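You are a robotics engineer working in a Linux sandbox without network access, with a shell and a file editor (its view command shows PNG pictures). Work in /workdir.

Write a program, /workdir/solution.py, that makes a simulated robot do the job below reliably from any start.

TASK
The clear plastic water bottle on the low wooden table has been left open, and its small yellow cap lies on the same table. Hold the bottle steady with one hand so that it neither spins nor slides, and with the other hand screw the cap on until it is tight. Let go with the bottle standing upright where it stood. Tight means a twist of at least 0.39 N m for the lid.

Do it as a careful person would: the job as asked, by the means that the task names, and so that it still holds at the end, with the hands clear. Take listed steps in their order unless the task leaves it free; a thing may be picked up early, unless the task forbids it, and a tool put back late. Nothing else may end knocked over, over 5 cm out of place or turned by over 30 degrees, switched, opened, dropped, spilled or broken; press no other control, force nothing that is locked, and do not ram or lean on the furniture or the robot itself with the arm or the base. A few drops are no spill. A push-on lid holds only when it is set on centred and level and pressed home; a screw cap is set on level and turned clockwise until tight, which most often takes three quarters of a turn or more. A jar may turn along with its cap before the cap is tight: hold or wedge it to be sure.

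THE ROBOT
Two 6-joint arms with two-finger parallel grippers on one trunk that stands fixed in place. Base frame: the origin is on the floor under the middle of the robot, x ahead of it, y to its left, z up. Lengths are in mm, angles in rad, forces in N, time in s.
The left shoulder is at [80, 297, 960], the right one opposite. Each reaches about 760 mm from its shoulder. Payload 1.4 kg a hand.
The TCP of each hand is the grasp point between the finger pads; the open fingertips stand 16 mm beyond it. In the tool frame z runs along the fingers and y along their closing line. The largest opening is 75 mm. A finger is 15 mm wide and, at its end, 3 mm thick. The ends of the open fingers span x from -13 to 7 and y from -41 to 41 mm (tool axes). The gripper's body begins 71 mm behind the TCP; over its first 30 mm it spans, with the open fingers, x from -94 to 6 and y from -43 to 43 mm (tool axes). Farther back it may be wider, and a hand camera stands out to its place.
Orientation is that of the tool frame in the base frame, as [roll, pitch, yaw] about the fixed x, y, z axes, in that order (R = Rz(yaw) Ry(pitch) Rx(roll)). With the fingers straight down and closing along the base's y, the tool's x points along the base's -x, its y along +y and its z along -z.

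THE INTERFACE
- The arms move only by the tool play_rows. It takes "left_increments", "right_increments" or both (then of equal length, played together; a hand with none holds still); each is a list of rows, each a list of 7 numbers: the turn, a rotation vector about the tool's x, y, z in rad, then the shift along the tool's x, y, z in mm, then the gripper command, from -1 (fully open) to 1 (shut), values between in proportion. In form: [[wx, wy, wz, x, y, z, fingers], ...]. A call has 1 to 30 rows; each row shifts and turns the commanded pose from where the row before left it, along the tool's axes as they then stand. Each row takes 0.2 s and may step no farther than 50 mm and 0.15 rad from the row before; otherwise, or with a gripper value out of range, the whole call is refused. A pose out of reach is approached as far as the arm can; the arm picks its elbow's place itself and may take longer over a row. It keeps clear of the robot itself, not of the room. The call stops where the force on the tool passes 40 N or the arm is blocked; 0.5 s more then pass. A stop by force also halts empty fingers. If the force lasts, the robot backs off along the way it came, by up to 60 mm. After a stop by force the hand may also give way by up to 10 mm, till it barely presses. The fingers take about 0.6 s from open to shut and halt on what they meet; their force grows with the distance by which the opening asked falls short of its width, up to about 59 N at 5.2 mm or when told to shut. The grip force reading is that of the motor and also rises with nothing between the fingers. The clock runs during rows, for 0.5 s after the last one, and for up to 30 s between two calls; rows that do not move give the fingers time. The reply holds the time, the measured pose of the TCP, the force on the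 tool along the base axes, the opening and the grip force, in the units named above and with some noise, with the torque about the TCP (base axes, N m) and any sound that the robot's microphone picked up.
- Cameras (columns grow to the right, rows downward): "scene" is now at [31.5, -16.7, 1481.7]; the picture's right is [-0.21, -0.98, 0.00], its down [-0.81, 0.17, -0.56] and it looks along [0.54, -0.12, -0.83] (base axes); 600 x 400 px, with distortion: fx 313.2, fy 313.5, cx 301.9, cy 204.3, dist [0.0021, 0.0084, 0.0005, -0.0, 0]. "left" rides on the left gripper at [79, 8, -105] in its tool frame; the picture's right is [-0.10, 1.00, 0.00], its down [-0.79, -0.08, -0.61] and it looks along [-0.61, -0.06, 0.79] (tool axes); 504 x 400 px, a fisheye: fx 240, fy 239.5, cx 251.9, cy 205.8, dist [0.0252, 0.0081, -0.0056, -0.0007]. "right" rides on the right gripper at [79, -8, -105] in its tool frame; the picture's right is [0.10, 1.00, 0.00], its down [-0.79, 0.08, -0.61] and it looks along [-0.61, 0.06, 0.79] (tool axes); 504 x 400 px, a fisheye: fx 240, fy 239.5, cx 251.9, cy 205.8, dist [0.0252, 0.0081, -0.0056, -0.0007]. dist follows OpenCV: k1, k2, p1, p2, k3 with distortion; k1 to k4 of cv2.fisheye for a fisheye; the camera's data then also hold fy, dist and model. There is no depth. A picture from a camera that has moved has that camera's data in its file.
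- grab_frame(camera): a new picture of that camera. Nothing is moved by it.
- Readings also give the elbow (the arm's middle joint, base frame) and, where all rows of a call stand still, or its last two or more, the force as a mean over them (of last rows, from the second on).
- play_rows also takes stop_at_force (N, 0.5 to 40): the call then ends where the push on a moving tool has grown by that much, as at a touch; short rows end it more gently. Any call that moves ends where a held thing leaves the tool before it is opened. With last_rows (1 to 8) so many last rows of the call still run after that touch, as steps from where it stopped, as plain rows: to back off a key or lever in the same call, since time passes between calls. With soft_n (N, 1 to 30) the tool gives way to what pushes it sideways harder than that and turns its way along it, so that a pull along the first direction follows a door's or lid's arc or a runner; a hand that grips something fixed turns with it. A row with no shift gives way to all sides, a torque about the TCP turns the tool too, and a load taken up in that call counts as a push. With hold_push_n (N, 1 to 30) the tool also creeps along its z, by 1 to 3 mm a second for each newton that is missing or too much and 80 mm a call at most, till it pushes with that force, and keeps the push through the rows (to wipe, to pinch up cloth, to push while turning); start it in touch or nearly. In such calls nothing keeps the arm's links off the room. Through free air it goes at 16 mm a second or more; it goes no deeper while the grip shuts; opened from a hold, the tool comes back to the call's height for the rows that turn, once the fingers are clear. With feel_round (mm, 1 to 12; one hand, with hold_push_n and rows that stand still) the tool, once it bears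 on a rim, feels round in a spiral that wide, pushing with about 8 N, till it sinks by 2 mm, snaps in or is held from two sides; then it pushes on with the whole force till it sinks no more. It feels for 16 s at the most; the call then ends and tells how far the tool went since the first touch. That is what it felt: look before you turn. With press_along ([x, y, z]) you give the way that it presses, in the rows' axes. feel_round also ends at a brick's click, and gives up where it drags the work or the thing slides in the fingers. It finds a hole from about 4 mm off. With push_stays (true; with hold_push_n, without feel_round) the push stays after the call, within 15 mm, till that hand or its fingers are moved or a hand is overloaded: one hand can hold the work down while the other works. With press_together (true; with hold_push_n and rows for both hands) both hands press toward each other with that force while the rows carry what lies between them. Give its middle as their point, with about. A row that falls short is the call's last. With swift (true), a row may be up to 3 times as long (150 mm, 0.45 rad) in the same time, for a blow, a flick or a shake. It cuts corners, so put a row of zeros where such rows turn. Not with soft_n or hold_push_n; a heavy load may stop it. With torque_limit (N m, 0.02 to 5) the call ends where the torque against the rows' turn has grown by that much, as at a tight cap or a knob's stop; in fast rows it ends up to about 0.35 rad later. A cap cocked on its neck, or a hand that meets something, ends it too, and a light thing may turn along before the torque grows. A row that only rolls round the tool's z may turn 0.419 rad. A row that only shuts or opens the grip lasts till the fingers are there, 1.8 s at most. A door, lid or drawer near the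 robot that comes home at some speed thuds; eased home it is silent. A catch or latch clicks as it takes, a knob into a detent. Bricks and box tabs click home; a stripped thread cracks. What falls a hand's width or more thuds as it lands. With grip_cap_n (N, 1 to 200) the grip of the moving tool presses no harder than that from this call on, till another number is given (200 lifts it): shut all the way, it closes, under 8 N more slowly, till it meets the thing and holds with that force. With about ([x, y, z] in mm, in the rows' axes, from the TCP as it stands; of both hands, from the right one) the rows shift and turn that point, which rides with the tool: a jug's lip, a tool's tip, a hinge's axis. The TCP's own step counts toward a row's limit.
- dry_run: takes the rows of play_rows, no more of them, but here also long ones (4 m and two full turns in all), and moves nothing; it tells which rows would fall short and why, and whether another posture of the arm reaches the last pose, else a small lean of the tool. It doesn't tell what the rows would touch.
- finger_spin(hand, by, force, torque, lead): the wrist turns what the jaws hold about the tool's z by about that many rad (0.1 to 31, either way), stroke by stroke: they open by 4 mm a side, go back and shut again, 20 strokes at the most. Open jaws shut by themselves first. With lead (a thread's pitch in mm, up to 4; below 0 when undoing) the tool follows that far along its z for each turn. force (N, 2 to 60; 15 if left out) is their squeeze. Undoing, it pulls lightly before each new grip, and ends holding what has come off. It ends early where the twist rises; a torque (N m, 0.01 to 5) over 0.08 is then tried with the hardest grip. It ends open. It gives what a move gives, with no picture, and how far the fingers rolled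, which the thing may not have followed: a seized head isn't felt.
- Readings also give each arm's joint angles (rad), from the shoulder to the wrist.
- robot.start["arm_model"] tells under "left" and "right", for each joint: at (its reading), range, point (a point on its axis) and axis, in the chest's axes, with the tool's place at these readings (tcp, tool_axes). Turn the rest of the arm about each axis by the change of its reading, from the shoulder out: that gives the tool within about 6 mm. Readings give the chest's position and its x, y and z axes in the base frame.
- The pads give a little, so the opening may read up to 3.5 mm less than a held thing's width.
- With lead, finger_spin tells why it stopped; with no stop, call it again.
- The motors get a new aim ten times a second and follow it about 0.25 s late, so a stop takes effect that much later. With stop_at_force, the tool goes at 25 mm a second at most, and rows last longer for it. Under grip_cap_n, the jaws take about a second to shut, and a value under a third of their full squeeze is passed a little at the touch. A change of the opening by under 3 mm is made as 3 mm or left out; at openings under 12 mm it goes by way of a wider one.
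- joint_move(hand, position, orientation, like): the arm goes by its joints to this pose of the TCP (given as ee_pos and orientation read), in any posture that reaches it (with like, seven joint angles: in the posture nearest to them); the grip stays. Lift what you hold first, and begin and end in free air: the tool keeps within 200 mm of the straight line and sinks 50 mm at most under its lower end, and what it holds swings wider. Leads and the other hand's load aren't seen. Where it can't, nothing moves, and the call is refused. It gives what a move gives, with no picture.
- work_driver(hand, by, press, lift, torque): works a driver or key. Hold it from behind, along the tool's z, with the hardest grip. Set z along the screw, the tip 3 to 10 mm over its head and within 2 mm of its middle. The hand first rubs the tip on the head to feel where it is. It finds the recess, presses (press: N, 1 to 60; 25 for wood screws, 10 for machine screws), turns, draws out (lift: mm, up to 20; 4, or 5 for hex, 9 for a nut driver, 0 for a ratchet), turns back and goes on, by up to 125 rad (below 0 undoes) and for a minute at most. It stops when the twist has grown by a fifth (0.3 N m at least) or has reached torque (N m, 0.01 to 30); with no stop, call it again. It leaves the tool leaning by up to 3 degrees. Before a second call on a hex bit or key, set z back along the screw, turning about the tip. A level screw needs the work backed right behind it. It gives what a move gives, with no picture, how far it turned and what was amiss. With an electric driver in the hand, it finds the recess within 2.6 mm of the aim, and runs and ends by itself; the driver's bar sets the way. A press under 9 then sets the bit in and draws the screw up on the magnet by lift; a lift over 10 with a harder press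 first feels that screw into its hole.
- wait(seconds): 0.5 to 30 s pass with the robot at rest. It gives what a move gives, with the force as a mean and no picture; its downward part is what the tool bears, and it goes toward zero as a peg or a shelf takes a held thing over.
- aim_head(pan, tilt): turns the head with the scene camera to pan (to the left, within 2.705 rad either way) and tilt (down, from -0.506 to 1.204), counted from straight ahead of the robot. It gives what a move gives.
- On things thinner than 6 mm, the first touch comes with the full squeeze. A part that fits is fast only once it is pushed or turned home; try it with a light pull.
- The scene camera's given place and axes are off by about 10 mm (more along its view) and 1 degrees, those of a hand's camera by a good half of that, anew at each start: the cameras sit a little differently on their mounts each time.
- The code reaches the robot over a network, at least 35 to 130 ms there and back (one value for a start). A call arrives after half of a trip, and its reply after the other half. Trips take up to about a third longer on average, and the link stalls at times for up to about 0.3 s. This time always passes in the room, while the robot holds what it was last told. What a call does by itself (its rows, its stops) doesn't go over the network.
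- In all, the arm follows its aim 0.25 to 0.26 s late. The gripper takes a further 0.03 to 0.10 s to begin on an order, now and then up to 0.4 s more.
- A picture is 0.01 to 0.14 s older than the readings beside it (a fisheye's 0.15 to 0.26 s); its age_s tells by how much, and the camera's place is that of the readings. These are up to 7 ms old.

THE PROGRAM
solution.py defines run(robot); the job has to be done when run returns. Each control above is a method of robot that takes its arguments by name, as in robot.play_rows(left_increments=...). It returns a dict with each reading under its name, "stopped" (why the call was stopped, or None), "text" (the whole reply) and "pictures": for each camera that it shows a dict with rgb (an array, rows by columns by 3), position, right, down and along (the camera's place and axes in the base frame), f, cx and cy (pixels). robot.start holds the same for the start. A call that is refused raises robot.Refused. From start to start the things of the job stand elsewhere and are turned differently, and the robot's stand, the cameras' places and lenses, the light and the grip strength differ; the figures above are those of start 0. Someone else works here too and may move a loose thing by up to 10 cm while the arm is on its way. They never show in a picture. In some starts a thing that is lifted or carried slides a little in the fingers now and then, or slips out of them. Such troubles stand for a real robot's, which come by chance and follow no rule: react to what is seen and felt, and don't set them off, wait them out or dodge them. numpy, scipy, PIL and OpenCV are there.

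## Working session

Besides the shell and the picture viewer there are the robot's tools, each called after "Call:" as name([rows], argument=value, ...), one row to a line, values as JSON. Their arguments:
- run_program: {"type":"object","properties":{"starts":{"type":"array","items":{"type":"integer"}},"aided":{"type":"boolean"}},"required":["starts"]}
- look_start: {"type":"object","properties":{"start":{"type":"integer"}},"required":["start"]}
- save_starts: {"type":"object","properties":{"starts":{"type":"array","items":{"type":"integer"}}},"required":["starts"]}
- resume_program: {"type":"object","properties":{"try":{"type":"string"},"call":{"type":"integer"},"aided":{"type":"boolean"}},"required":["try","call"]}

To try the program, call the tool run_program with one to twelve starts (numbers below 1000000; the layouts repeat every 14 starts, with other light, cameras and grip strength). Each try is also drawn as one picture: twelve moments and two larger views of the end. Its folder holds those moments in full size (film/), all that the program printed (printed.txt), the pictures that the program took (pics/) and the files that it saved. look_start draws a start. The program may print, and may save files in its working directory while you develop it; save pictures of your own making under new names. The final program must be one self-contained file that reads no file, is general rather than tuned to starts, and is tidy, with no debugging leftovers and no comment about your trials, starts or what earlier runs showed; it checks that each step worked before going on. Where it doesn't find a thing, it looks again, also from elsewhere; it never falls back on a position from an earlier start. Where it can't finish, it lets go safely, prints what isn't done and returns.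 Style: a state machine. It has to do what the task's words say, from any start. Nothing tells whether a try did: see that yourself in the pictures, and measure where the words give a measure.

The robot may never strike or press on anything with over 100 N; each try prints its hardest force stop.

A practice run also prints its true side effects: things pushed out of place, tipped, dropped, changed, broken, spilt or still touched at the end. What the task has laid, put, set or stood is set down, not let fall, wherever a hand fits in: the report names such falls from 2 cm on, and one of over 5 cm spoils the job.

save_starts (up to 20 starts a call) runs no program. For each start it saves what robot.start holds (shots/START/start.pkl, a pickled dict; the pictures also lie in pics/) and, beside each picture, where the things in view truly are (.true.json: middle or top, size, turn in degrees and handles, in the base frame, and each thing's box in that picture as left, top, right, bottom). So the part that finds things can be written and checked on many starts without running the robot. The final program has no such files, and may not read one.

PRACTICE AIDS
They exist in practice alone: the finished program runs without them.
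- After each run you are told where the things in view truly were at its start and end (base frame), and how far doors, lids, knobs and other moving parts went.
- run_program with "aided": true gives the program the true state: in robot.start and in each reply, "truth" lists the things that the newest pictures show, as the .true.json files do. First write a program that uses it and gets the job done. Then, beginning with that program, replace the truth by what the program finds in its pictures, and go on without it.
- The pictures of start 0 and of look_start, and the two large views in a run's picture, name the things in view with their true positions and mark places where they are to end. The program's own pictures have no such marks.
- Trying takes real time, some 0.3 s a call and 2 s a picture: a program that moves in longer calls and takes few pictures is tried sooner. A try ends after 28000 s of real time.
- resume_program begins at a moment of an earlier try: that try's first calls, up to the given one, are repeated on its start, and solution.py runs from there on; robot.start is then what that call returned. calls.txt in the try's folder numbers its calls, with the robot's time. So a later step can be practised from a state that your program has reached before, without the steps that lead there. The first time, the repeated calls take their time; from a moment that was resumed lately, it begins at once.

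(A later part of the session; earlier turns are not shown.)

View /tmp/a.png

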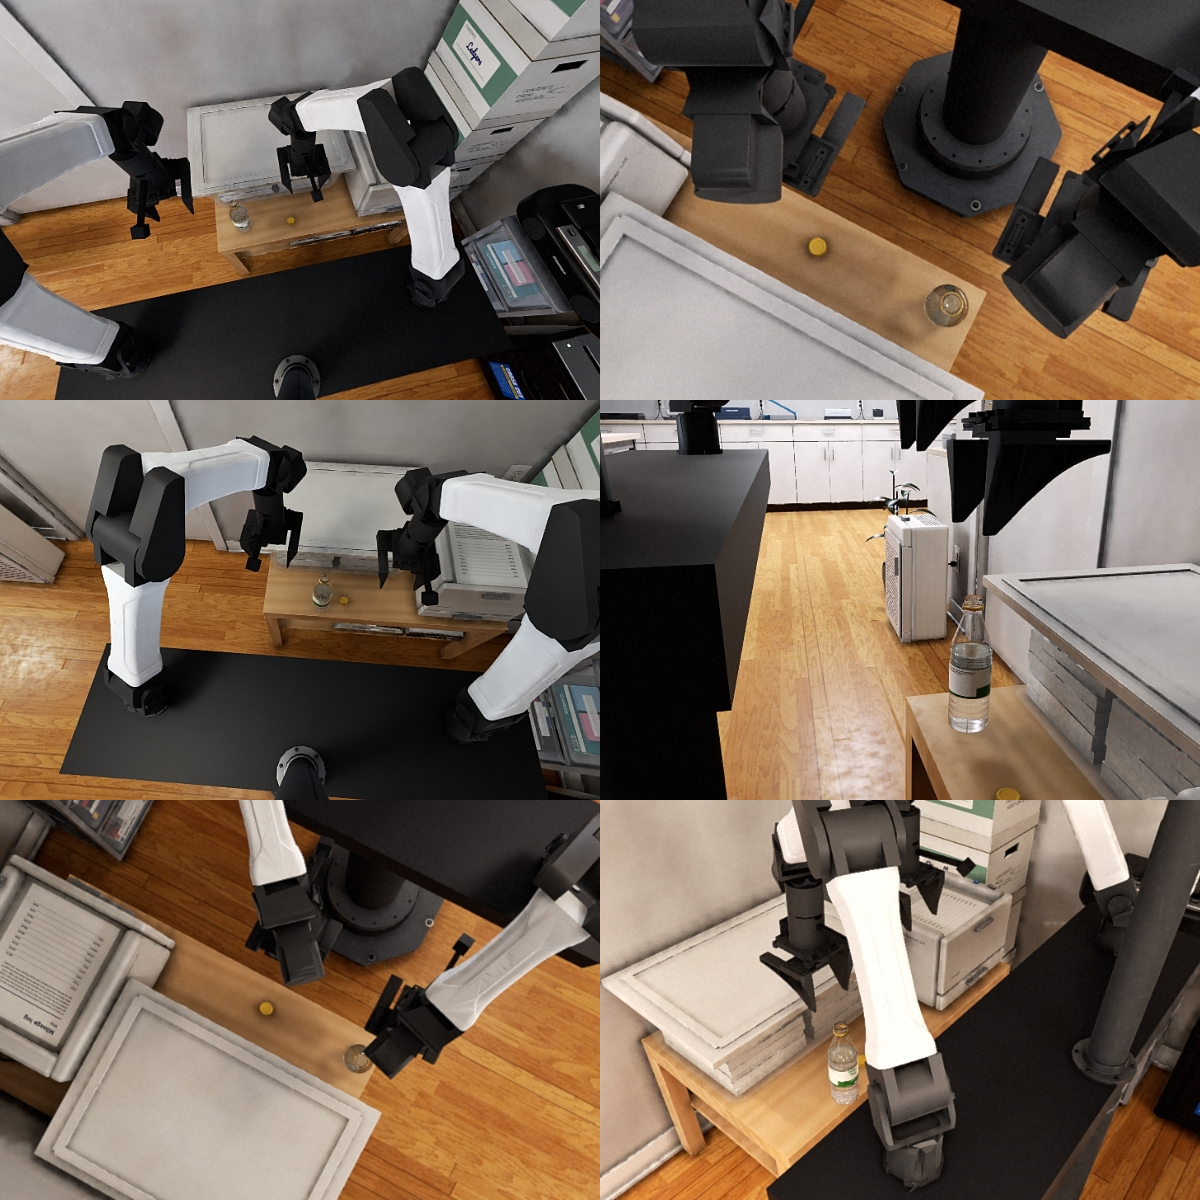

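View /tmp/b.png

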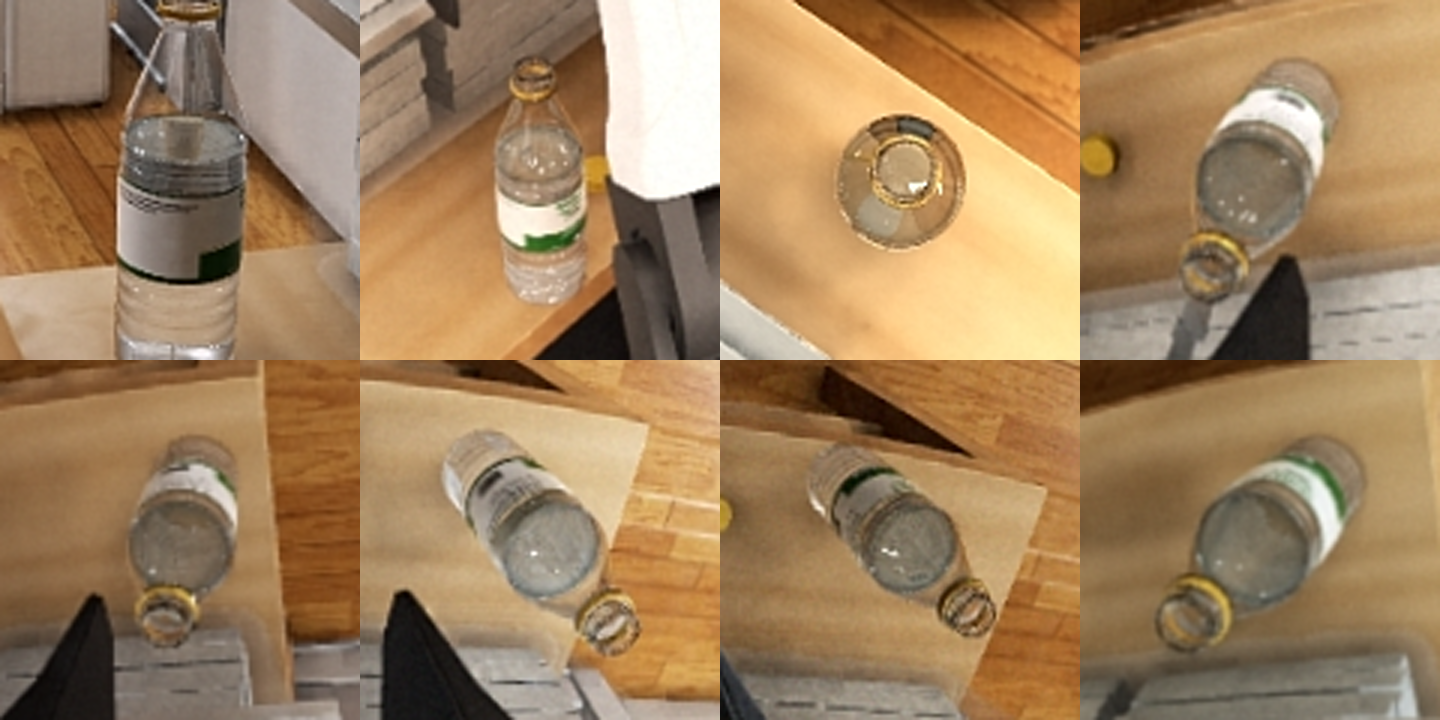

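```bash
mkdir -p /workdir/dev; cd /workdir/dev; cat > lib.py <<'EOF'
import numpy as np, cv2, json, pickle
from scipy.spatial.transform import Rotation as Rot
def unit(v):
    v=np.asarray(v,float); return v/np.linalg.norm(v,axis=-1,keepdims=True)
class Cam:
    def __init__(s,p):
        s.p=np.array(p['position'],float)
        R=np.array([p['right'],p['down'],p['along']],float).T
        u,_,vt=np.linalg.svd(R); s.R=u@vt
        s.f=np.array([p['f'],p.get('fy',p['f'])]); s.c=np.array([p['cx'],p['cy']])
        s.k=np.array(p.get('dist',[0]*5),float); s.fish=p.get('model')=='fisheye'
        s.rgb=p.get('rgb')
    def proj_c(s,q):
        q=np.asarray(q,float)
        if s.fish:
            r=np.hypot(q[...,0],q[...,1])+1e-12; t=np.arctan2(r,q[...,2]); k=s.k
            td=t*(1+k[0]*t**2+k[1]*t**4+k[2]*t**6+k[3]*t**8)
            return q[...,:2]*(td/r)[...,None]*s.f+s.c
        x=q[...,:2]/q[...,2:]; r2=(x**2).sum(-1,keepdims=True); k=s.k
        return x*(1+k[0]*r2+k[1]*r2**2+k[4]*r2**3)*s.f+s.c
    def proj(s,P): return s.proj_c((np.asarray(P,float)-s.p)@s.R)
    def ray_c(s,uv):
        x=(np.asarray(uv,float)-s.c)/s.f; k=s.k
        if s.fish:
            td=np.linalg.norm(x,axis=-1)+1e-12; t=td.copy()
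            for _ in range(8): t=td/(1+k[0]*t**2+k[1]*t**4+k[2]*t**6+k[3]*t**8)
            return np.concatenate([x*(np.sin(t)/td)[...,None],np.cos(t)[...,None]],-1)
        y=x.copy()
        for _ in range(8):
            r2=(y**2).sum(-1,keepdims=True); y=x/(1+k[0]*r2+k[1]*r2**2+k[4]*r2**3)
        return unit(np.concatenate([y,np.ones_like(y[...,:1])],-1))
    def ray(s,uv): return s.ray_c(uv)@s.R.T
def fk(m,q):
    R=np.eye(3); t=np.zeros(3); pts=[]
    for a,p,ax,qq in zip(m['at'],m['point'],m['axis'],q):
        p=np.array(p); pts.append(R@p+t)
        if np.linalg.norm(ax)<.5: continue
        Ri=Rot.from_rotvec(unit(ax)*(qq-a)).as_matrix()
        t=R@(p-Ri@p)+t; R=R@Ri
    return R@np.array(m['tcp'])+t+[0,0,960], R@np.array(m['tool_axes']).T, np.array(pts)+[0,0,960]
def ik(m,p,R,q0=None):
    from scipy.optimize import least_squares
    idx=[0,1,3,4,5,6]; rg=np.array(m['range'])[idx]
    q0=np.array(m['at'] if q0 is None else q0)
    def full(x):
        q=np.zeros(7); q[idx]=x; return q
    def f(x):
        pp,RR,_=fk(m,full(x)); return np.r_[pp-p,200*Rot.from_matrix(RR@R.T).as_rotvec()]
    r=least_squares(f,np.clip(q0[idx],rg[:,0]+.01,rg[:,1]-.01),bounds=(rg[:,0],rg[:,1]))
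    return full(r.x),np.linalg.norm(r.fun)
def shot(i): return pickle.load(open(f'/workdir/shots/{i}/start.pkl','rb'))
def truth(i,c):
    return {t['name']:t for t in json.load(open(f'/workdir/shots/{i}/pics/000_{c}.true.json'))['things']}
EOF
cat > e1.py <<'EOF'
from lib import *
np.set_printoptions(precision=1,suppress=True)
for i in range(20):
    s=shot(i); o=[]
    for c in ['scene','left','right']:
        t=truth(i,c); cam=Cam(s['pictures'][c])
        for n in ['lid','water bottle']:
            if n not in t: o.append('   --   '); continue
            b=np.array(t[n]['box'],float); C=np.array(t[n]['centre']); S=np.array(t[n]['size'])
            Rz=Rot.from_euler('z',t[n]['yaw'],degrees=True).as_matrix()
            P=np.array([[a,b_,c_] for a in(-.5,.5) for b_ in(-.5,.5) for c_ in(-.5,.5)])*S@Rz.T+C
            uv=cam.proj(P); m=(uv.min(0)+uv.max(0))/2
            o.append(str(np.degrees(((b[:2]+b[2:])/2-m)/cam.f)))
        o.append('|')
    print(i,*o)
s=shot(0)
for h,tgt in [('left',[477,97,545]),('left',[413,29,545]),('left',[495,-17,545]),('left',[491,176,545]),('left',[466,-34,545]),('left',[430,140,545])]:
  for az in (-20,-40,-60,-80):
    o=[]
    for pit in (0,10,20):
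        R=Rot.from_euler('z',az,degrees=True).as_matrix()@Rot.from_euler('y',-(90-pit),degrees=True).as_matrix()@np.diag([-1,1,-1.])
        q,e=ik(s['arm_model'][h],np.array(tgt,float),R)
        o.append(f'{np.degrees(q[[0,1,3,4,5,6]]).round().astype(int)} e={e:.0f}')
    print(tgt,az,*o)
print(np.degrees(s['arm_model']['left']['range']))
EOF
python3 e1.py
```

```text
0 [0.2 1. ] [0.8 1.5] | [-1.  -0.6] [ 0.7 -1.7] | [2.3 0.7] [ 2.4 -1.3] |
1 [ 0.1 -0.5] [-0.2 -0.1] | [-2.5  0.7] [-0.6 -0.9] | [-1.8 -0.9] [-2.7 -2. ] |
2 [0.3 0. ] [0.7 0.5] | [-1.7  0.6] [ 0.1 -0.9] | [2.2 1.6] [0.7 0.2] |
3 [-0.2  0.2] [-0.8  0.7] | [0.7 2.6] [1.  1.6] | [-2.5 -2.7] [-3.2 -2.6] |
4 [0.6 0.2] [ 0.8 -0. ] | [-0.5  0.7] [ 1.5 -1.7] | [-0.4  1.6] [-1.7  0. ] |
5 [-0.6 -0.6] [-0.9 -0.1] | [-1.7 -0.6] [ 0.  -1.8] | [ 1.2 -0.2] [-0.3 -1.6] |
6 [-0.   0.7] [0.3 0.4] | [-0.8  0.2] [-0.4 -0.2] | [ 0.4 -1.7] [-1.1 -2.3] |
7 [0.  1.3] [0.  1.9] | [-1.3  0.8] [ 0.3 -0.1] | [0.3 0.7] [-1.  -0.1] |
8 [-0.8  0.8] [-0.4  1.2] | [ 0.3 -3.2] [ 1.9 -3.7] | [ 1.  -1.1] [-0.4 -2.9] |
9 [ 0.7 -0.1] [ 0.3 -0.1] | [-1.1  1.2] [-0.5  0.1] | [2.3 1.7] [1.1 0.9] |
10 [-0.   0.5] [0.4 0.3] | [-0.7 -3.2] [ 1.3 -3.7] | [-0.6  0.5] [-3.3  0.6] |
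11 [ 0.3 -0.2] [0.1 0.2] | [0.4 2.1] [1.9 0.7] | [-1.1 -0.5] [-2.7 -1.2] |
12 [0.4 0.3] [0.9 0.9] | [ 0.7 -3.5] [ 2.1 -4.3] | [ 1.5 -0.1] [ 1.  -2.8] |
13 [ 0.7 -0.6] [ 0.7 -0.5] | [-0.2 -3.9] [ 0.7 -4.3] | [2.4 1.1] [0.7 1.5] |
14 [ 0.2 -0.5] [ 1.1 -0.1] | [-1.5 -0.3] [ 0.6 -1.3] | [2.4 1.1] [ 2.1 -0.8] |
15 [-0.   1.2] [0.3 1.4] | [-2.7  0.3] [-0.5 -2. ] | [-1.5 -0.1] [-3.4 -1. ] |
16 [ 0.1 -0.8] [-0.2 -0.7] | [-2.2 -0.4] [-0.2 -1.6] | [1.7 2.2] [-0.4  0.5] |
17 [ 2.3 -0.6] [ 2.1 -0.9] | [-1.   2.2] [-1.3  1.7] | [-2.5 -2.7] [-3.3 -2.4] |
18    --    [0.4 0.1] |    --    [ 2.7 -1.2] |    --    [-0.7  0.6] |
19 [-1.9 -1.2] [-1.7 -1. ] | [-1.4 -0.5] [ 0.3 -1.7] | [ 1.8 -0. ] [ 0.5 -1.5] |
[477, 97, 545] -20 [ 31 105  88 -88 103   2] e=62 [ 29 101  95 -88 100   3] e=33 [ 29  98 101 -88  98   3] e=4
[477, 97, 545] -40 [ 16 107  85 -88  62  -5] e=56 [ 18 102  94 -88  67  -6] e=28 [ 20  98 100 -87  71  -7] e=0
[477, 97, 545] -60 [  9 111  78 -88  36  -8] e=28 [ 11 105  88 -88  42 -12] e=1 [ 13  97  95 -74  47 -20] e=0
[477, 97, 545] -80 [  6 118  61 -88  16  -1] e=1 [  7 103  79 -61  20 -29] e=0 [  9  94  85 -41  27 -44] e=0
[413, 29, 545] -20 [ 50 105  90 -88 126   8] e=60 [ 48 101  98 -88 120   9] e=33 [ 45  98 103 -88 114  10] e=4
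[413, 29, 545] -40 [ 35 102  94 -88  84  -1] e=74 [ 36  99 100 -88  85  -1] e=44 [ 36  97 105 -88  86  -1] e=13
[413, 29, 545] -60 [ 23 106  88 -88  47  -9] e=53 [ 25 102  96 -88  54 -11] e=26 [ 28  98 103 -87  60 -12] e=0
[413, 29, 545] -80 [ 18 111  79 -88  26 -10] e=21 [ 20 104  89 -84  31 -17] e=0 [ 22  95  96 -67  37 -29] e=0
[495, -17, 545] -20 [ 43 118  61 -88 114   0] e=9 [ 42 108  75 -82 112   4] e=0 [ 42 100  82 -70 110   8] e=0
[495, -17, 545] -40 [ 34 117  63 -88  84   0] e=16 [ 34 108  77 -85  85  -1] e=0 [ 35 100  83 -73  85  -2] e=0
[495, -17, 545] -60 [ 26 118  61 -88  56   0] e=2 [ 27 108  73 -79  58  -6] e=0 [ 28 100  79 -66  60 -12] e=0
[495, -17, 545] -80 [ 21 118  51 -75  31  -4] e=10 [ 22 109  61 -62  33 -16] e=0 [ 23 100  69 -45  38 -27] e=0
[491, 176, 545] -20 [ 13 103  92 -88  80  -2] e=71 [ 13  99  99 -88  83  -2] e=42 [ 14  97 104 -88  84  -2] e=12
[491, 176, 545] -40 [  1 107  86 -88  46  -9] e=50 [  4 102  95 -88  52 -11] e=23 [  6  98 102 -86  58 -13] e=0
[491, 176, 545] -60 [ -3 112  77 -88  25  -9] e=18 [ -2 104  88 -81  30 -18] e=0 [  0  95  95 -64  36 -30] e=0
[491, 176, 545] -80 [ -6 118  58 -81   4  -5] e=1 [ -4  99  74 -23  12 -60] e=0 [ -2  93  78 -12  21 -68] e=0
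[466, -34, 545] -20 [ 48 117  64 -88 120   1] e=14 [ 47 107  78 -84 117   5] e=0 [ 46  99  84 -71 115  10] e=0
[466, -34, 545] -40 [ 39 116  67 -88  89   0] e=25 [ 39 107  81 -88  89   0] e=0 [ 39  99  87 -76  89   0] e=0
[466, -34, 545] -60 [ 30 117  63 -88  59  -1] e=13 [ 31 107  77 -83  62  -5] e=0 [ 32  99  84 -71  64 -10] e=0
[466, -34, 545] -80 [ 24 118  56 -82  35  -2] e=6 [ 25 108  68 -69  37 -14] e=0 [ 27  99  75 -53  41 -24] e=0
[430, 140, 545] -20 [ 28  98 104 -88 102   3] e=94 [ 27  95 109 -88  98   3] e=64 [ 26  94 113 -88  96   3] e=33
[430, 140, 545] -40 [  7 101 100 -88  49 -12] e=78 [ 11  98 106 -88  57 -12] e=51 [ 14  95 111 -88  64 -12] e=23
[430, 140, 545] -60 [  1 106  93 -88  26 -17] e=42 [  4 102 100 -88  34 -20] e=16 [  7  97 107 -83  42 -24] e=0
[430, 140, 545] -80 [ -1 111  81 -88   9 -14] e=8 [  1  99  93 -59  15 -42] e=0 [  3  91  98 -41  24 -55] e=0
[[-148.  173.]
 [ -88.  118.]
 [   0.    0.]
 [   2.  175.]
 [ -88.   88.]
 [   2.  178.]
 [-118.  118.]]
```

```bash
cd /workdir; cat > solution.py <<'EOF'
import numpy as np, time
from scipy.spatial.transform import Rotation as Rot
np.set_printoptions(precision=2,suppress=True,linewidth=200)
def pose(r,h): return np.array(r[h+'_ee_pos']),Rot.from_euler('xyz',r[h+'_orientation']).as_matrix()
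def rows_to(p,R,p1,R1,g,step=40,rs=.13):
    w=Rot.from_matrix(R.T@R1).as_rotvec(); n=int(max(1,np.ceil(np.linalg.norm(p1-p)/step),np.ceil(np.linalg.norm(w)/rs)))
    out=[]
    for i in range(n):
        Ri=R@Rot.from_rotvec(w*i/n).as_matrix()
        out.append([*(w/n),*(Ri.T@(p1-p)/n),g])
    return [[float(x) for x in r] for r in out]
def show(t,r,h='right'):
    print(t,r['time_s'],r[h+'_ee_pos'],r[h+'_orientation'],r[h+'_force'],r[h+'_wrist_torque'],r[h+'_width'],r['stopped'],list(r.get('pictures',{})))
D=np.diag([-1,1,-1.])
def Rz(a): return Rot.from_euler('z',a,degrees=True).as_matrix()
def Ry(a): return Rot.from_euler('y',a,degrees=True).as_matrix()
def run(robot):
    r=robot.start; show('start',r)
    print([a for a in dir(robot) if not a.startswith('_')])
    Z=[0,0,0,0,0,0,-1]
    r=robot.play_rows(right_increments=[Z]); print(r['text']); print(r.keys())
    for k in range(2):
        r=robot.play_rows(right_increments=[Z]); show('zero',r)
    for d in ([0,0,20],[0,0,20],[0,0,-20],[0,0,-20],[20,0,0],[-20,0,0],[0,20,0],[0,-20,0],[0,2,0],[0,2,0],[0,2,0],[0,2,0],[0,0,-2],[0,0,-2],[0,0,-2],[0,0,-2]):
        r=robot.play_rows(right_increments=[[0,0,0,*d,-1]]); show(str(d),r)
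    r=robot.wait(seconds=2); show('wait',r)
    p,R=pose(r,'right'); pl,Rl=pose(r,'left')
    r=robot.play_rows(left_increments=rows_to(pl,Rl,np.array([400,300,800.]),Rz(-90)@Ry(-60)@D,-1)); show('l',r,'left')
    r=robot.play_rows(right_increments=rows_to(p,R,np.array([380,-40,700.]),D,-1)); show('r',r)
    for c in ('scene','left','right'): robot.grab_frame(camera=c)
    p,R=pose(r,'right')
    r=robot.play_rows(right_increments=rows_to(p,R,np.array([380,-40,700.]),Rz(-90)@D,-1)); show('r',r)
    for c in ('scene','left','right'): robot.grab_frame(camera=c)
    r=robot.play_rows(right_increments=[[0,0,0,0,0,0,.15]]*2); show('r',r)
    for c in ('scene','left','right'): r=robot.grab_frame(camera=c)
    print(r['text']); print(r.keys()); print(r.get('truth'))
    print(robot.dry_run(right_increments=[[0,0,0,0,0,700,-1]])['text'])
EOF
```

```text
(no output)
```

Call:
run_program(starts=[13], aided=true)

```text
start 13: the program ran to its end; ended at 28 s after 34 calls; force stops 0; side effects: none; picture: runs/002_start13/film.png
truly, at the start (base frame, mm): water bottle middle [450.0, 70.0, 556.0], turned 69.0 degrees; lid middle [440.0, -120.0, 456.0], turned 180.0 degrees; storage bin lid middle [722.0, -85.0, 645.0], turned 180.0 degrees; printer front door middle [411.0, -555.0, 598.0], turned to -0.0 degrees (shut 0.0, open 88.0)
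truly, at the end (base frame, mm): water bottle middle [450.0, 70.0, 556.0], turned 69.0 degrees; lid middle [440.0, -120.0, 456.0], turned 180.0 degrees; storage bin lid middle [722.0, -85.0, 645.0], turned 180.0 degrees; paper bundle middle [724.0, 38.0, 566.0], turned -88.0 degrees; paper bundle middle [721.0, 38.0, 546.0], turned -90.0 degrees; storage bin middle [722.0, -85.0, 550.0], turned 180.0 degrees; paper bundle middle [720.0, 36.0, 525.0], turned -90.0 degrees; paper bundle middle [723.0, -207.0, 564.0], turned -88.0 degrees; paper bundle middle [725.0, 39.0, 506.0], turned -90.0 degrees; paper bundle middle [723.0, -205.0, 540.0], turned -89.0 degrees; paper bundle middle [722.0, 39.0, 485.0], turned -90.0 degrees; paper bundle middle [720.0, -206.0, 515.0], turned -91.0 degrees; paper bundle middle [723.0, 37.0, 463.0], turned -89.0 degrees; paper bundle middle [725.0, -205.0, 490.0], turned -89.0 degrees; paper bundle middle [722.0, -204.0, 465.0], turned -89.0 degrees
truly, parts that move: printer front door turns from 0 (shut) to 88 (open) degrees: -0 at the start, -0 to -0 on the way, -0 at the end
1 None []
r 27.9 [379.1, -43.0, 691.3] [-3.128, 0.01, 1.674] [0.0, 0.1, -2.8] [-0.02, -0.03, -0.01] 32.3 None []
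taken
dict_keys(['stopped', 'text', 'taken', 'truth', 'pictures'])
[{'name': 'water bottle', 'centre': [450.0, 70.0, 556.0], 'size': [64.0, 64.0, 213.0], 'yaw': 69.0, 'tilt': 0, 'foot_top_z': [450.0, 663.0]}, {'name': 'lid', 'centre': [440.0, -120.0, 456.0], 'size': [32.0, 32.0, 13.0], 'yaw': 180.0, 'tilt': 0, 'foot_top_z': [450.0, 463.0]}, {'name': 'storage bin lid', 'centre': [722.0, -85.0, 645.0], 'size': [413.0, 593.0, 18.0], 'yaw': 180.0, 'tilt': 0, 'foot_top_z': [636.0, 654.0]}, {'name': 'paper bundle', 'centre': [724.0, 38.0, 566.0], 'size': [216.0, 279.0, 18.0], 'yaw': -88.0, 'tilt': 0, 'foot_top_z': [557.0, 575.0]}, {'name': 'paper bundle', 'centre': [721.0, 38.0, 546.0], 'size': [216.0, 279.0, 21.0], 'yaw': -90.0, 'tilt': 0, 'foot_top_z': [535.0, 557.0]}, {'name': 'storage bin', 'centre': [722.0, -85.0, 550.0], 'size': [385.0, 565.0, 200.0], 'yaw': 180.0, 'tilt': 0, 'foot_top_z': [450.0, 650.0]}, {'name': 'paper bundle', 'centre': [720.0, 36.0, 525.0], 'size': [216.0, 279.0, 20.0], 'yaw': -90.0, 'tilt': 0, 'foot_top_z': [515.0, 535.0]}, {'name': 'paper bundle', 'centre': [723.0, -207.0, 564.0], 'size': [216.0, 279.0, 24.0], 'yaw': -88.0, 'tilt': 0, 'foot_top_z': [552.0, 576.0]}, {'name': 'paper bundle', 'centre': [725.0, 39.0, 506.0], 'size': [216.0, 279.0, 19.0], 'yaw': -90.0, 'tilt': 0, 'foot_top_z': [496.0, 515.0]}, {'name': 'paper bundle', 'centre': [723.0, -205.0, 540.0], 'size': [216.0, 279.0, 24.0], 'yaw': -89.0, 'tilt': 0, 'foot_top_z': [528.0, 552.0]}, {'name': 'paper bundle', 'centre': [722.0, 39.0, 485.0], 'size': [216.0, 279.0, 24.0], 'yaw': -90.0, 'tilt': 0, 'foot_top_z': [473.0, 496.0]}, {'name': 'paper bundle', 'centre': [720.0, -206.0, 515.0], 'size': [216.0, 279.0, 26.0], 'yaw': -91.0, 'tilt': 0, 'foot_top_z': [502.0, 528.0]}, {'name': 'paper bundle',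 'centre': [723.0, 37.0, 463.0], 'size': [216.0, 279.0, 20.0], 'yaw': -89.0, 'tilt': 0, 'foot_top_z': [453.0, 473.0]}, {'name': 'paper bundle', 'centre': [725.0, -205.0, 490.0], 'size': [216.0, 279.0, 24.0], 'yaw': -89.0, 'tilt': 0, 'foot_top_z': [478.0, 502.0]}, {'name': 'paper bundle', 'centre': [722.0, -204.0, 465.0], 'size': [216.0, 279.0, 25.0], 'yaw': -89.0, 'tilt': 0, 'foot_top_z': [453.0, 478.0]}]
right hand would fall short: row 1 (row 1: joint 2, 6 at its end (1 is at the shoulder); short by 389.0 mm and 0.0 rad; no clear posture reaches the last pose from here)
```

```bash
cd /workdir/runs/002_start13; ls . pics film; cut -c1-220 printed.txt | head -70; head -8 calls.txt | cut -c1-200
```

```text
.:
calls.txt
film
film.png
pics
printed.txt
solution.py

film:
00_0s.png
01_5s.png
02_5s.png
03_11s.png
04_17s.png
05_23s.png
06_23s.png
07_23s.png
08_26s.png
09_28s.png
10_28s.png
11_28s.png

pics:
000_left.json
000_left.png
000_right.json
000_right.png
000_scene.json
000_scene.png
027_scene.json
027_scene.png
028_left.json
028_left.png
029_right.json
029_right.png
031_scene.json
031_scene.png
032_left.json
032_left.png
033_right.json
033_right.png
035_scene.json
035_scene.png
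036_left.json
036_left.png
037_right.json
037_right.png
start 0.0 [356.0, -172.1, 830.8] [3.131, 0.007, 3.141] [-0.9, 0.7, -0.5] [-0.02, 0.01, 0.01] 75.1 None ['scene', 'right', 'left']
['Refused', 'start']
time_s: 0.8
left_ee_pos: [371.8, 133.9, 885.4]
left_orientation: [3.136, 0.005, 3.14]
left_force: [0.4, 0.5, 0.2]
left_mean force: [-0.1, 0.11, 0.01]
left_wrist_torque: [-0.05, 0.0, 0.02]
left_width: 75.1
left_grip_force: 0.0
left_joint angles: [0.44, 0.508, 0.0, 1.562, 1.068, 1.578, 0.438]
left_elbow: [194.1, 237.0, 1191.1]
right_ee_pos: [356.2, -172.2, 830.8]
right_orientation: [3.131, 0.007, 3.141]
right_force: [0.3, 0.9, 1.0]
right_mean force: [0.04, -0.4, 0.12]
right_wrist_torque: [0.02, 0.01, -0.01]
right_width: 75.1
right_grip_force: 0.1
right_joint angles: [0.356, 0.475, 0.0, 1.845, 0.81, 1.564, 0.358]
right_elbow: [192.0, -251.1, 1195.0]
right joints allow a turn about the tool's z of: [1.745, -2.443]
chest position: [0.1, 0.0, 959.8]
chest axes: [[1.0, 0.0, 0.0], [0.0, 1.0, 0.0], [0.0, 0.0, 1.0]]
dict_keys(['stopped', 'text', 'time_s', 'left_ee_pos', 'left_orientation', 'left_force', 'left_mean force', 'left_wrist_torque', 'left_width', 'left_grip_force', 'left_joint angles', 'left_elbow', 'right_ee_pos', 'right_
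zero 1.6 [356.1, -172.2, 830.8] [3.131, 0.007, 3.141] [-0.4, -0.5, -0.3] [-0.04, 0.04, 0.0] 75.1 None []
zero 2.3 [356.1, -172.2, 830.8] [3.131, 0.007, 3.141] [1.0, 0.5, 0.4] [0.0, -0.03, 0.02] 75.1 None []
[0, 0, 20] 3.1 [358.7, -171.3, 815.5] [3.128, 0.017, 3.14] [0.2, -0.6, 1.9] [-0.03, 0.06, 0.01] 75.1 None []
[0, 0, 20] 3.9 [359.3, -171.1, 794.7] [3.129, 0.015, -3.141] [0.2, -0.8, 1.8] [0.01, 0.05, 0.01] 75.1 None []
[0, 0, -20] 4.7 [351.8, -174.4, 804.6] [3.14, -0.014, 3.14] [-0.3, 0.4, -3.5] [0.05, -0.05, 0.0] 75.1 None []
[0, 0, -20] 5.5 [354.4, -173.5, 825.7] [3.134, -0.004, 3.14] [0.5, 0.1, -2.7] [0.03, -0.05, -0.01] 75.1 None []
[20, 0, 0] 6.2 [337.1, -173.4, 828.5] [3.135, 0.0, -3.14] [4.7, 1.8, -0.3] [0.0, 0.06, 0.08] 75.1 None []
[-20, 0, 0] 7.0 [355.7, -170.8, 832.7] [3.128, 0.018, 3.141] [-5.3, -0.5, 1.3] [0.07, -0.03, -0.01] 75.1 None []
[0, 20, 0] 7.8 [355.3, -153.0, 831.7] [3.129, 0.012, 3.142] [-3.7, -1.9, -0.2] [0.04, -0.05, 0.05] 75.1 None []
[0, -20, 0] 8.6 [355.3, -170.6, 828.0] [3.135, -0.001, -3.142] [4.8, 2.4, -1.1] [0.0, 0.04, -0.06] 75.1 None []
[0, 2, 0] 9.4 [354.8, -170.2, 827.9] [3.136, -0.003, -3.141] [1.3, 1.2, -0.9] [-0.02, 0.0, 0.01] 75.1 None []
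[0, 2, 0] 10.1 [354.3, -169.2, 827.7] [3.136, -0.003, -3.14] [0.4, 0.0, -1.0] [-0.03, 0.0, 0.02] 75.1 None []
[0, 2, 0] 10.9 [353.8, -167.8, 827.8] [3.136, -0.003, -3.14] [-0.4, -0.9, -1.6] [0.0, 0.02, 0.0] 75.1 None []
[0, 2, 0] 11.7 [354.4, -166.4, 828.3] [3.135, -0.002, -3.14] [-2.5, -1.7, -1.8] [-0.02, -0.03, 0.06] 75.1 None []
[0, 0, -2] 12.5 [354.1, -165.9, 829.0] [3.135, -0.002, -3.14] [-3.0, -1.8, -1.5] [0.01, -0.05, 0.05] 75.1 None []
[0, 0, -2] 13.3 [353.6, -165.4, 830.3] [3.136, -0.005, -3.14] [1.8, 0.0, -3.0] [0.0, -0.03, 0.04] 75.1 None []
[0, 0, -2] 14.1 [352.9, -165.5, 831.3] [3.136, -0.007, -3.14] [-0.5, -0.8, -2.6] [0.04, -0.04, 0.02] 75.1 None []
[0, 0, -2] 14.8 [353.9, -165.6, 833.6] [3.136, -0.005, -3.14] [1.1, -0.2, -4.1] [0.05, -0.07, -0.01] 75.1 None []
wait 17.4 [354.0, -165.3, 833.6] [3.136, -0.005, -3.14] [0.0, -0.2, -2.1] [0.03, -0.05, 0.01] 75.1 None []
l 21.0 [398.5, 293.1, 803.0] [-3.096, 1.007, 1.653] [-3.7, -3.8, 1.9] [0.08, 0.03, -0.01] 75.1 None []
r 22.6 [383.0, -39.4, 710.6] [3.133, 0.014, -3.14] [-6.1, -5.7, 3.0] [0.04, 0.02, 0.06] 75.1 None []
r 26.0 [379.6, -42.7, 691.4] [-3.13, 0.012, 1.676] [3.7, 1.5, -2.2] [-0.06, 0.05, 0.06] 75.1 None []
r 27.9 [379.1, -43.0, 691.3] [-3.128, 0.01, 1.674] [0.0, 0.1, -2.8] [-0.02, -0.03, -0.01] 32.3 None []
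taken
dict_keys(['stopped', 'text', 'taken', 'truth', 'pictures'])
[{'name': 'water bottle', 'centre': [450.0, 70.0, 556.0], 'size': [64.0, 64.0, 213.0], 'yaw': 69.0, 'tilt': 0, 'foot_top_z': [450.0, 663.0]}, {'name': 'lid', 'centre': [440.0, -120.0, 456.0], 'size': [32.0, 32.0, 13.0], 
right hand would fall short: row 1 (row 1: joint 2, 6 at its end (1 is at the shoulder); short by 389.0 mm and 0.0 rad; no clear posture reaches the last pose from here)
1 0.8 s play_rows
2 1.6 s play_rows
3 2.3 s play_rows
4 3.1 s play_rows
5 3.9 s play_rows
6 4.7 s play_rows
7 5.5 s play_rows
8 6.2 s play_rows
```

```bash
cd /workdir/runs/002_start13; python3 -c "
from PIL import Image; import numpy as np
L=lambda n:np.array(Image.open('pics/'+n+'.png').convert('RGB'))
g=lambda a:(255*(a/255.)**0.6).astype('uint8')
Image.fromarray(g(np.vstack([np.hstack([L(f'{k:03d}_scene'),L(f'{k+1:03d}_left'),L(f'{k+2:03d}_right')]) for k in (27,31,35)]))).save('/tmp/a.png')"
```

```text
(no output)
```

View /tmp/a.png

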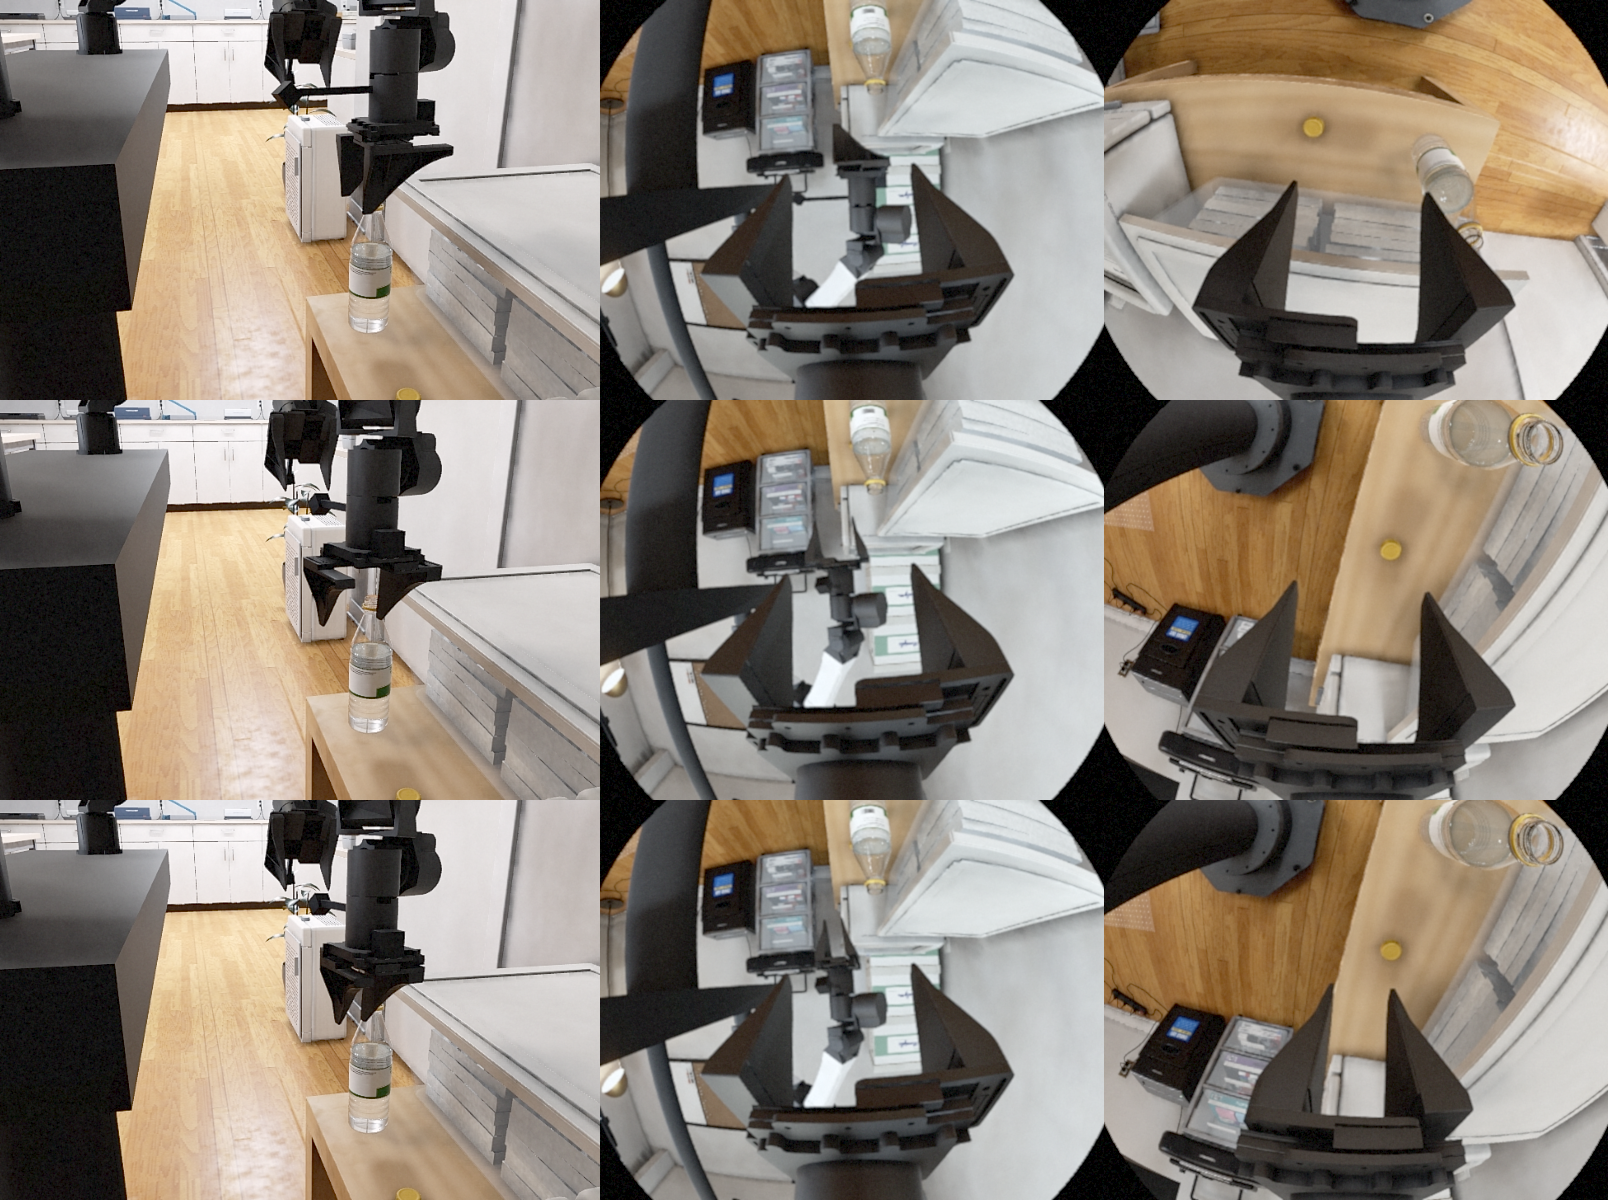

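View /workdir/runs/002_start13/film.png

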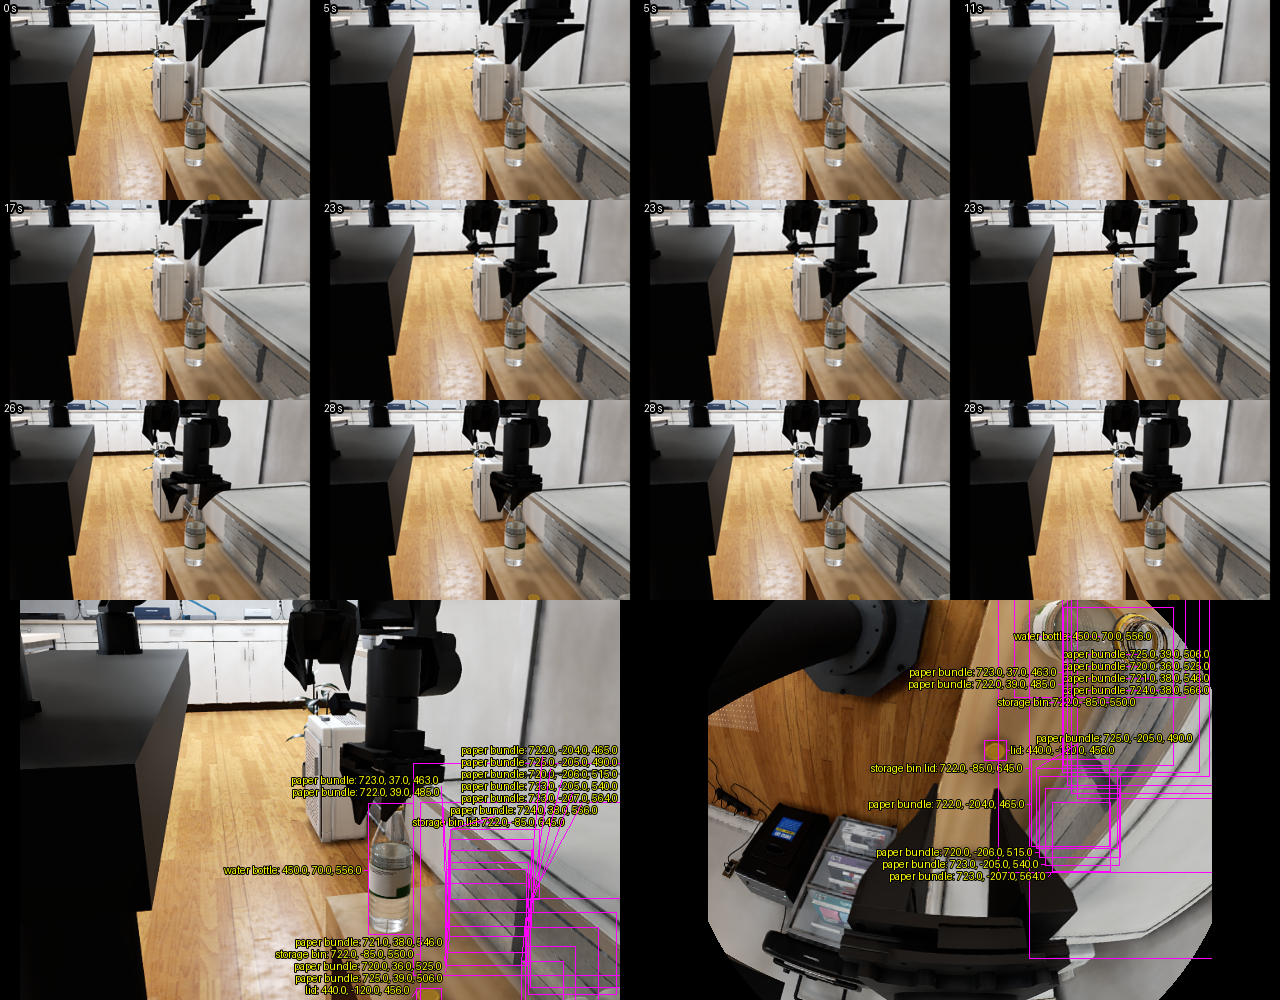

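```bash
cd /workdir/runs/002_start13; python3 -c "
from PIL import Image; import numpy as np, cv2
L=lambda n:np.array(Image.open('pics/'+n+'.png').convert('RGB'))
g=lambda a:(255*(a/255.)**0.45).astype('uint8')
z=lambda a,k:cv2.resize(g(a),None,fx=k,fy=k,interpolation=cv2.INTER_CUBIC)
Image.fromarray(np.hstack([z(L(f'{k:03d}_scene')[0:240,265:465],2.6) for k in (27,31,35)])).save('/tmp/a.png')
Image.fromarray(np.vstack([z(L(f'{k:03d}_right')[170:400,70:430],3) for k in (33,37)])).save('/tmp/b.png')
"; cat pics/0{27,33,37}*.json
```

```text
{"position": [191.5, -653.0, 918.5], "right": [0.9764, -0.2159, 0.0], "down": [-0.0689, -0.3115, -0.9477], "along": [0.2046, 0.9254, -0.319], "f": 539.4, "cx": 301.9, "cy": 204.3, "fy": 539.9, "dist": [0.0021, 0.0084, 0.0005, -0.0, 0], "model": "radial", "age_s": 0.025}{"position": [363.2, 35.8, 795.7], "right": [0.9796, 0.2004, -0.014], "down": [0.1655, -0.7654, 0.622], "along": [0.1139, -0.6116, -0.7829], "f": 240.0, "cx": 251.9, "cy": 205.8, "fy": 239.5, "dist": [0.0252, 0.0081, -0.0056, -0.0007], "model": "fisheye", "age_s": 0.214}{"position": [363.1, 35.5, 795.7], "right": [0.98, 0.1987, -0.0163], "down": [0.1657, -0.7661, 0.621], "along": [0.1109, -0.6112, -0.7836], "f": 240.0, "cx": 251.9, "cy": 205.8, "fy": 239.5, "dist": [0.0252, 0.0081, -0.0056, -0.0007], "model": "fisheye", "age_s": 0.233}
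```

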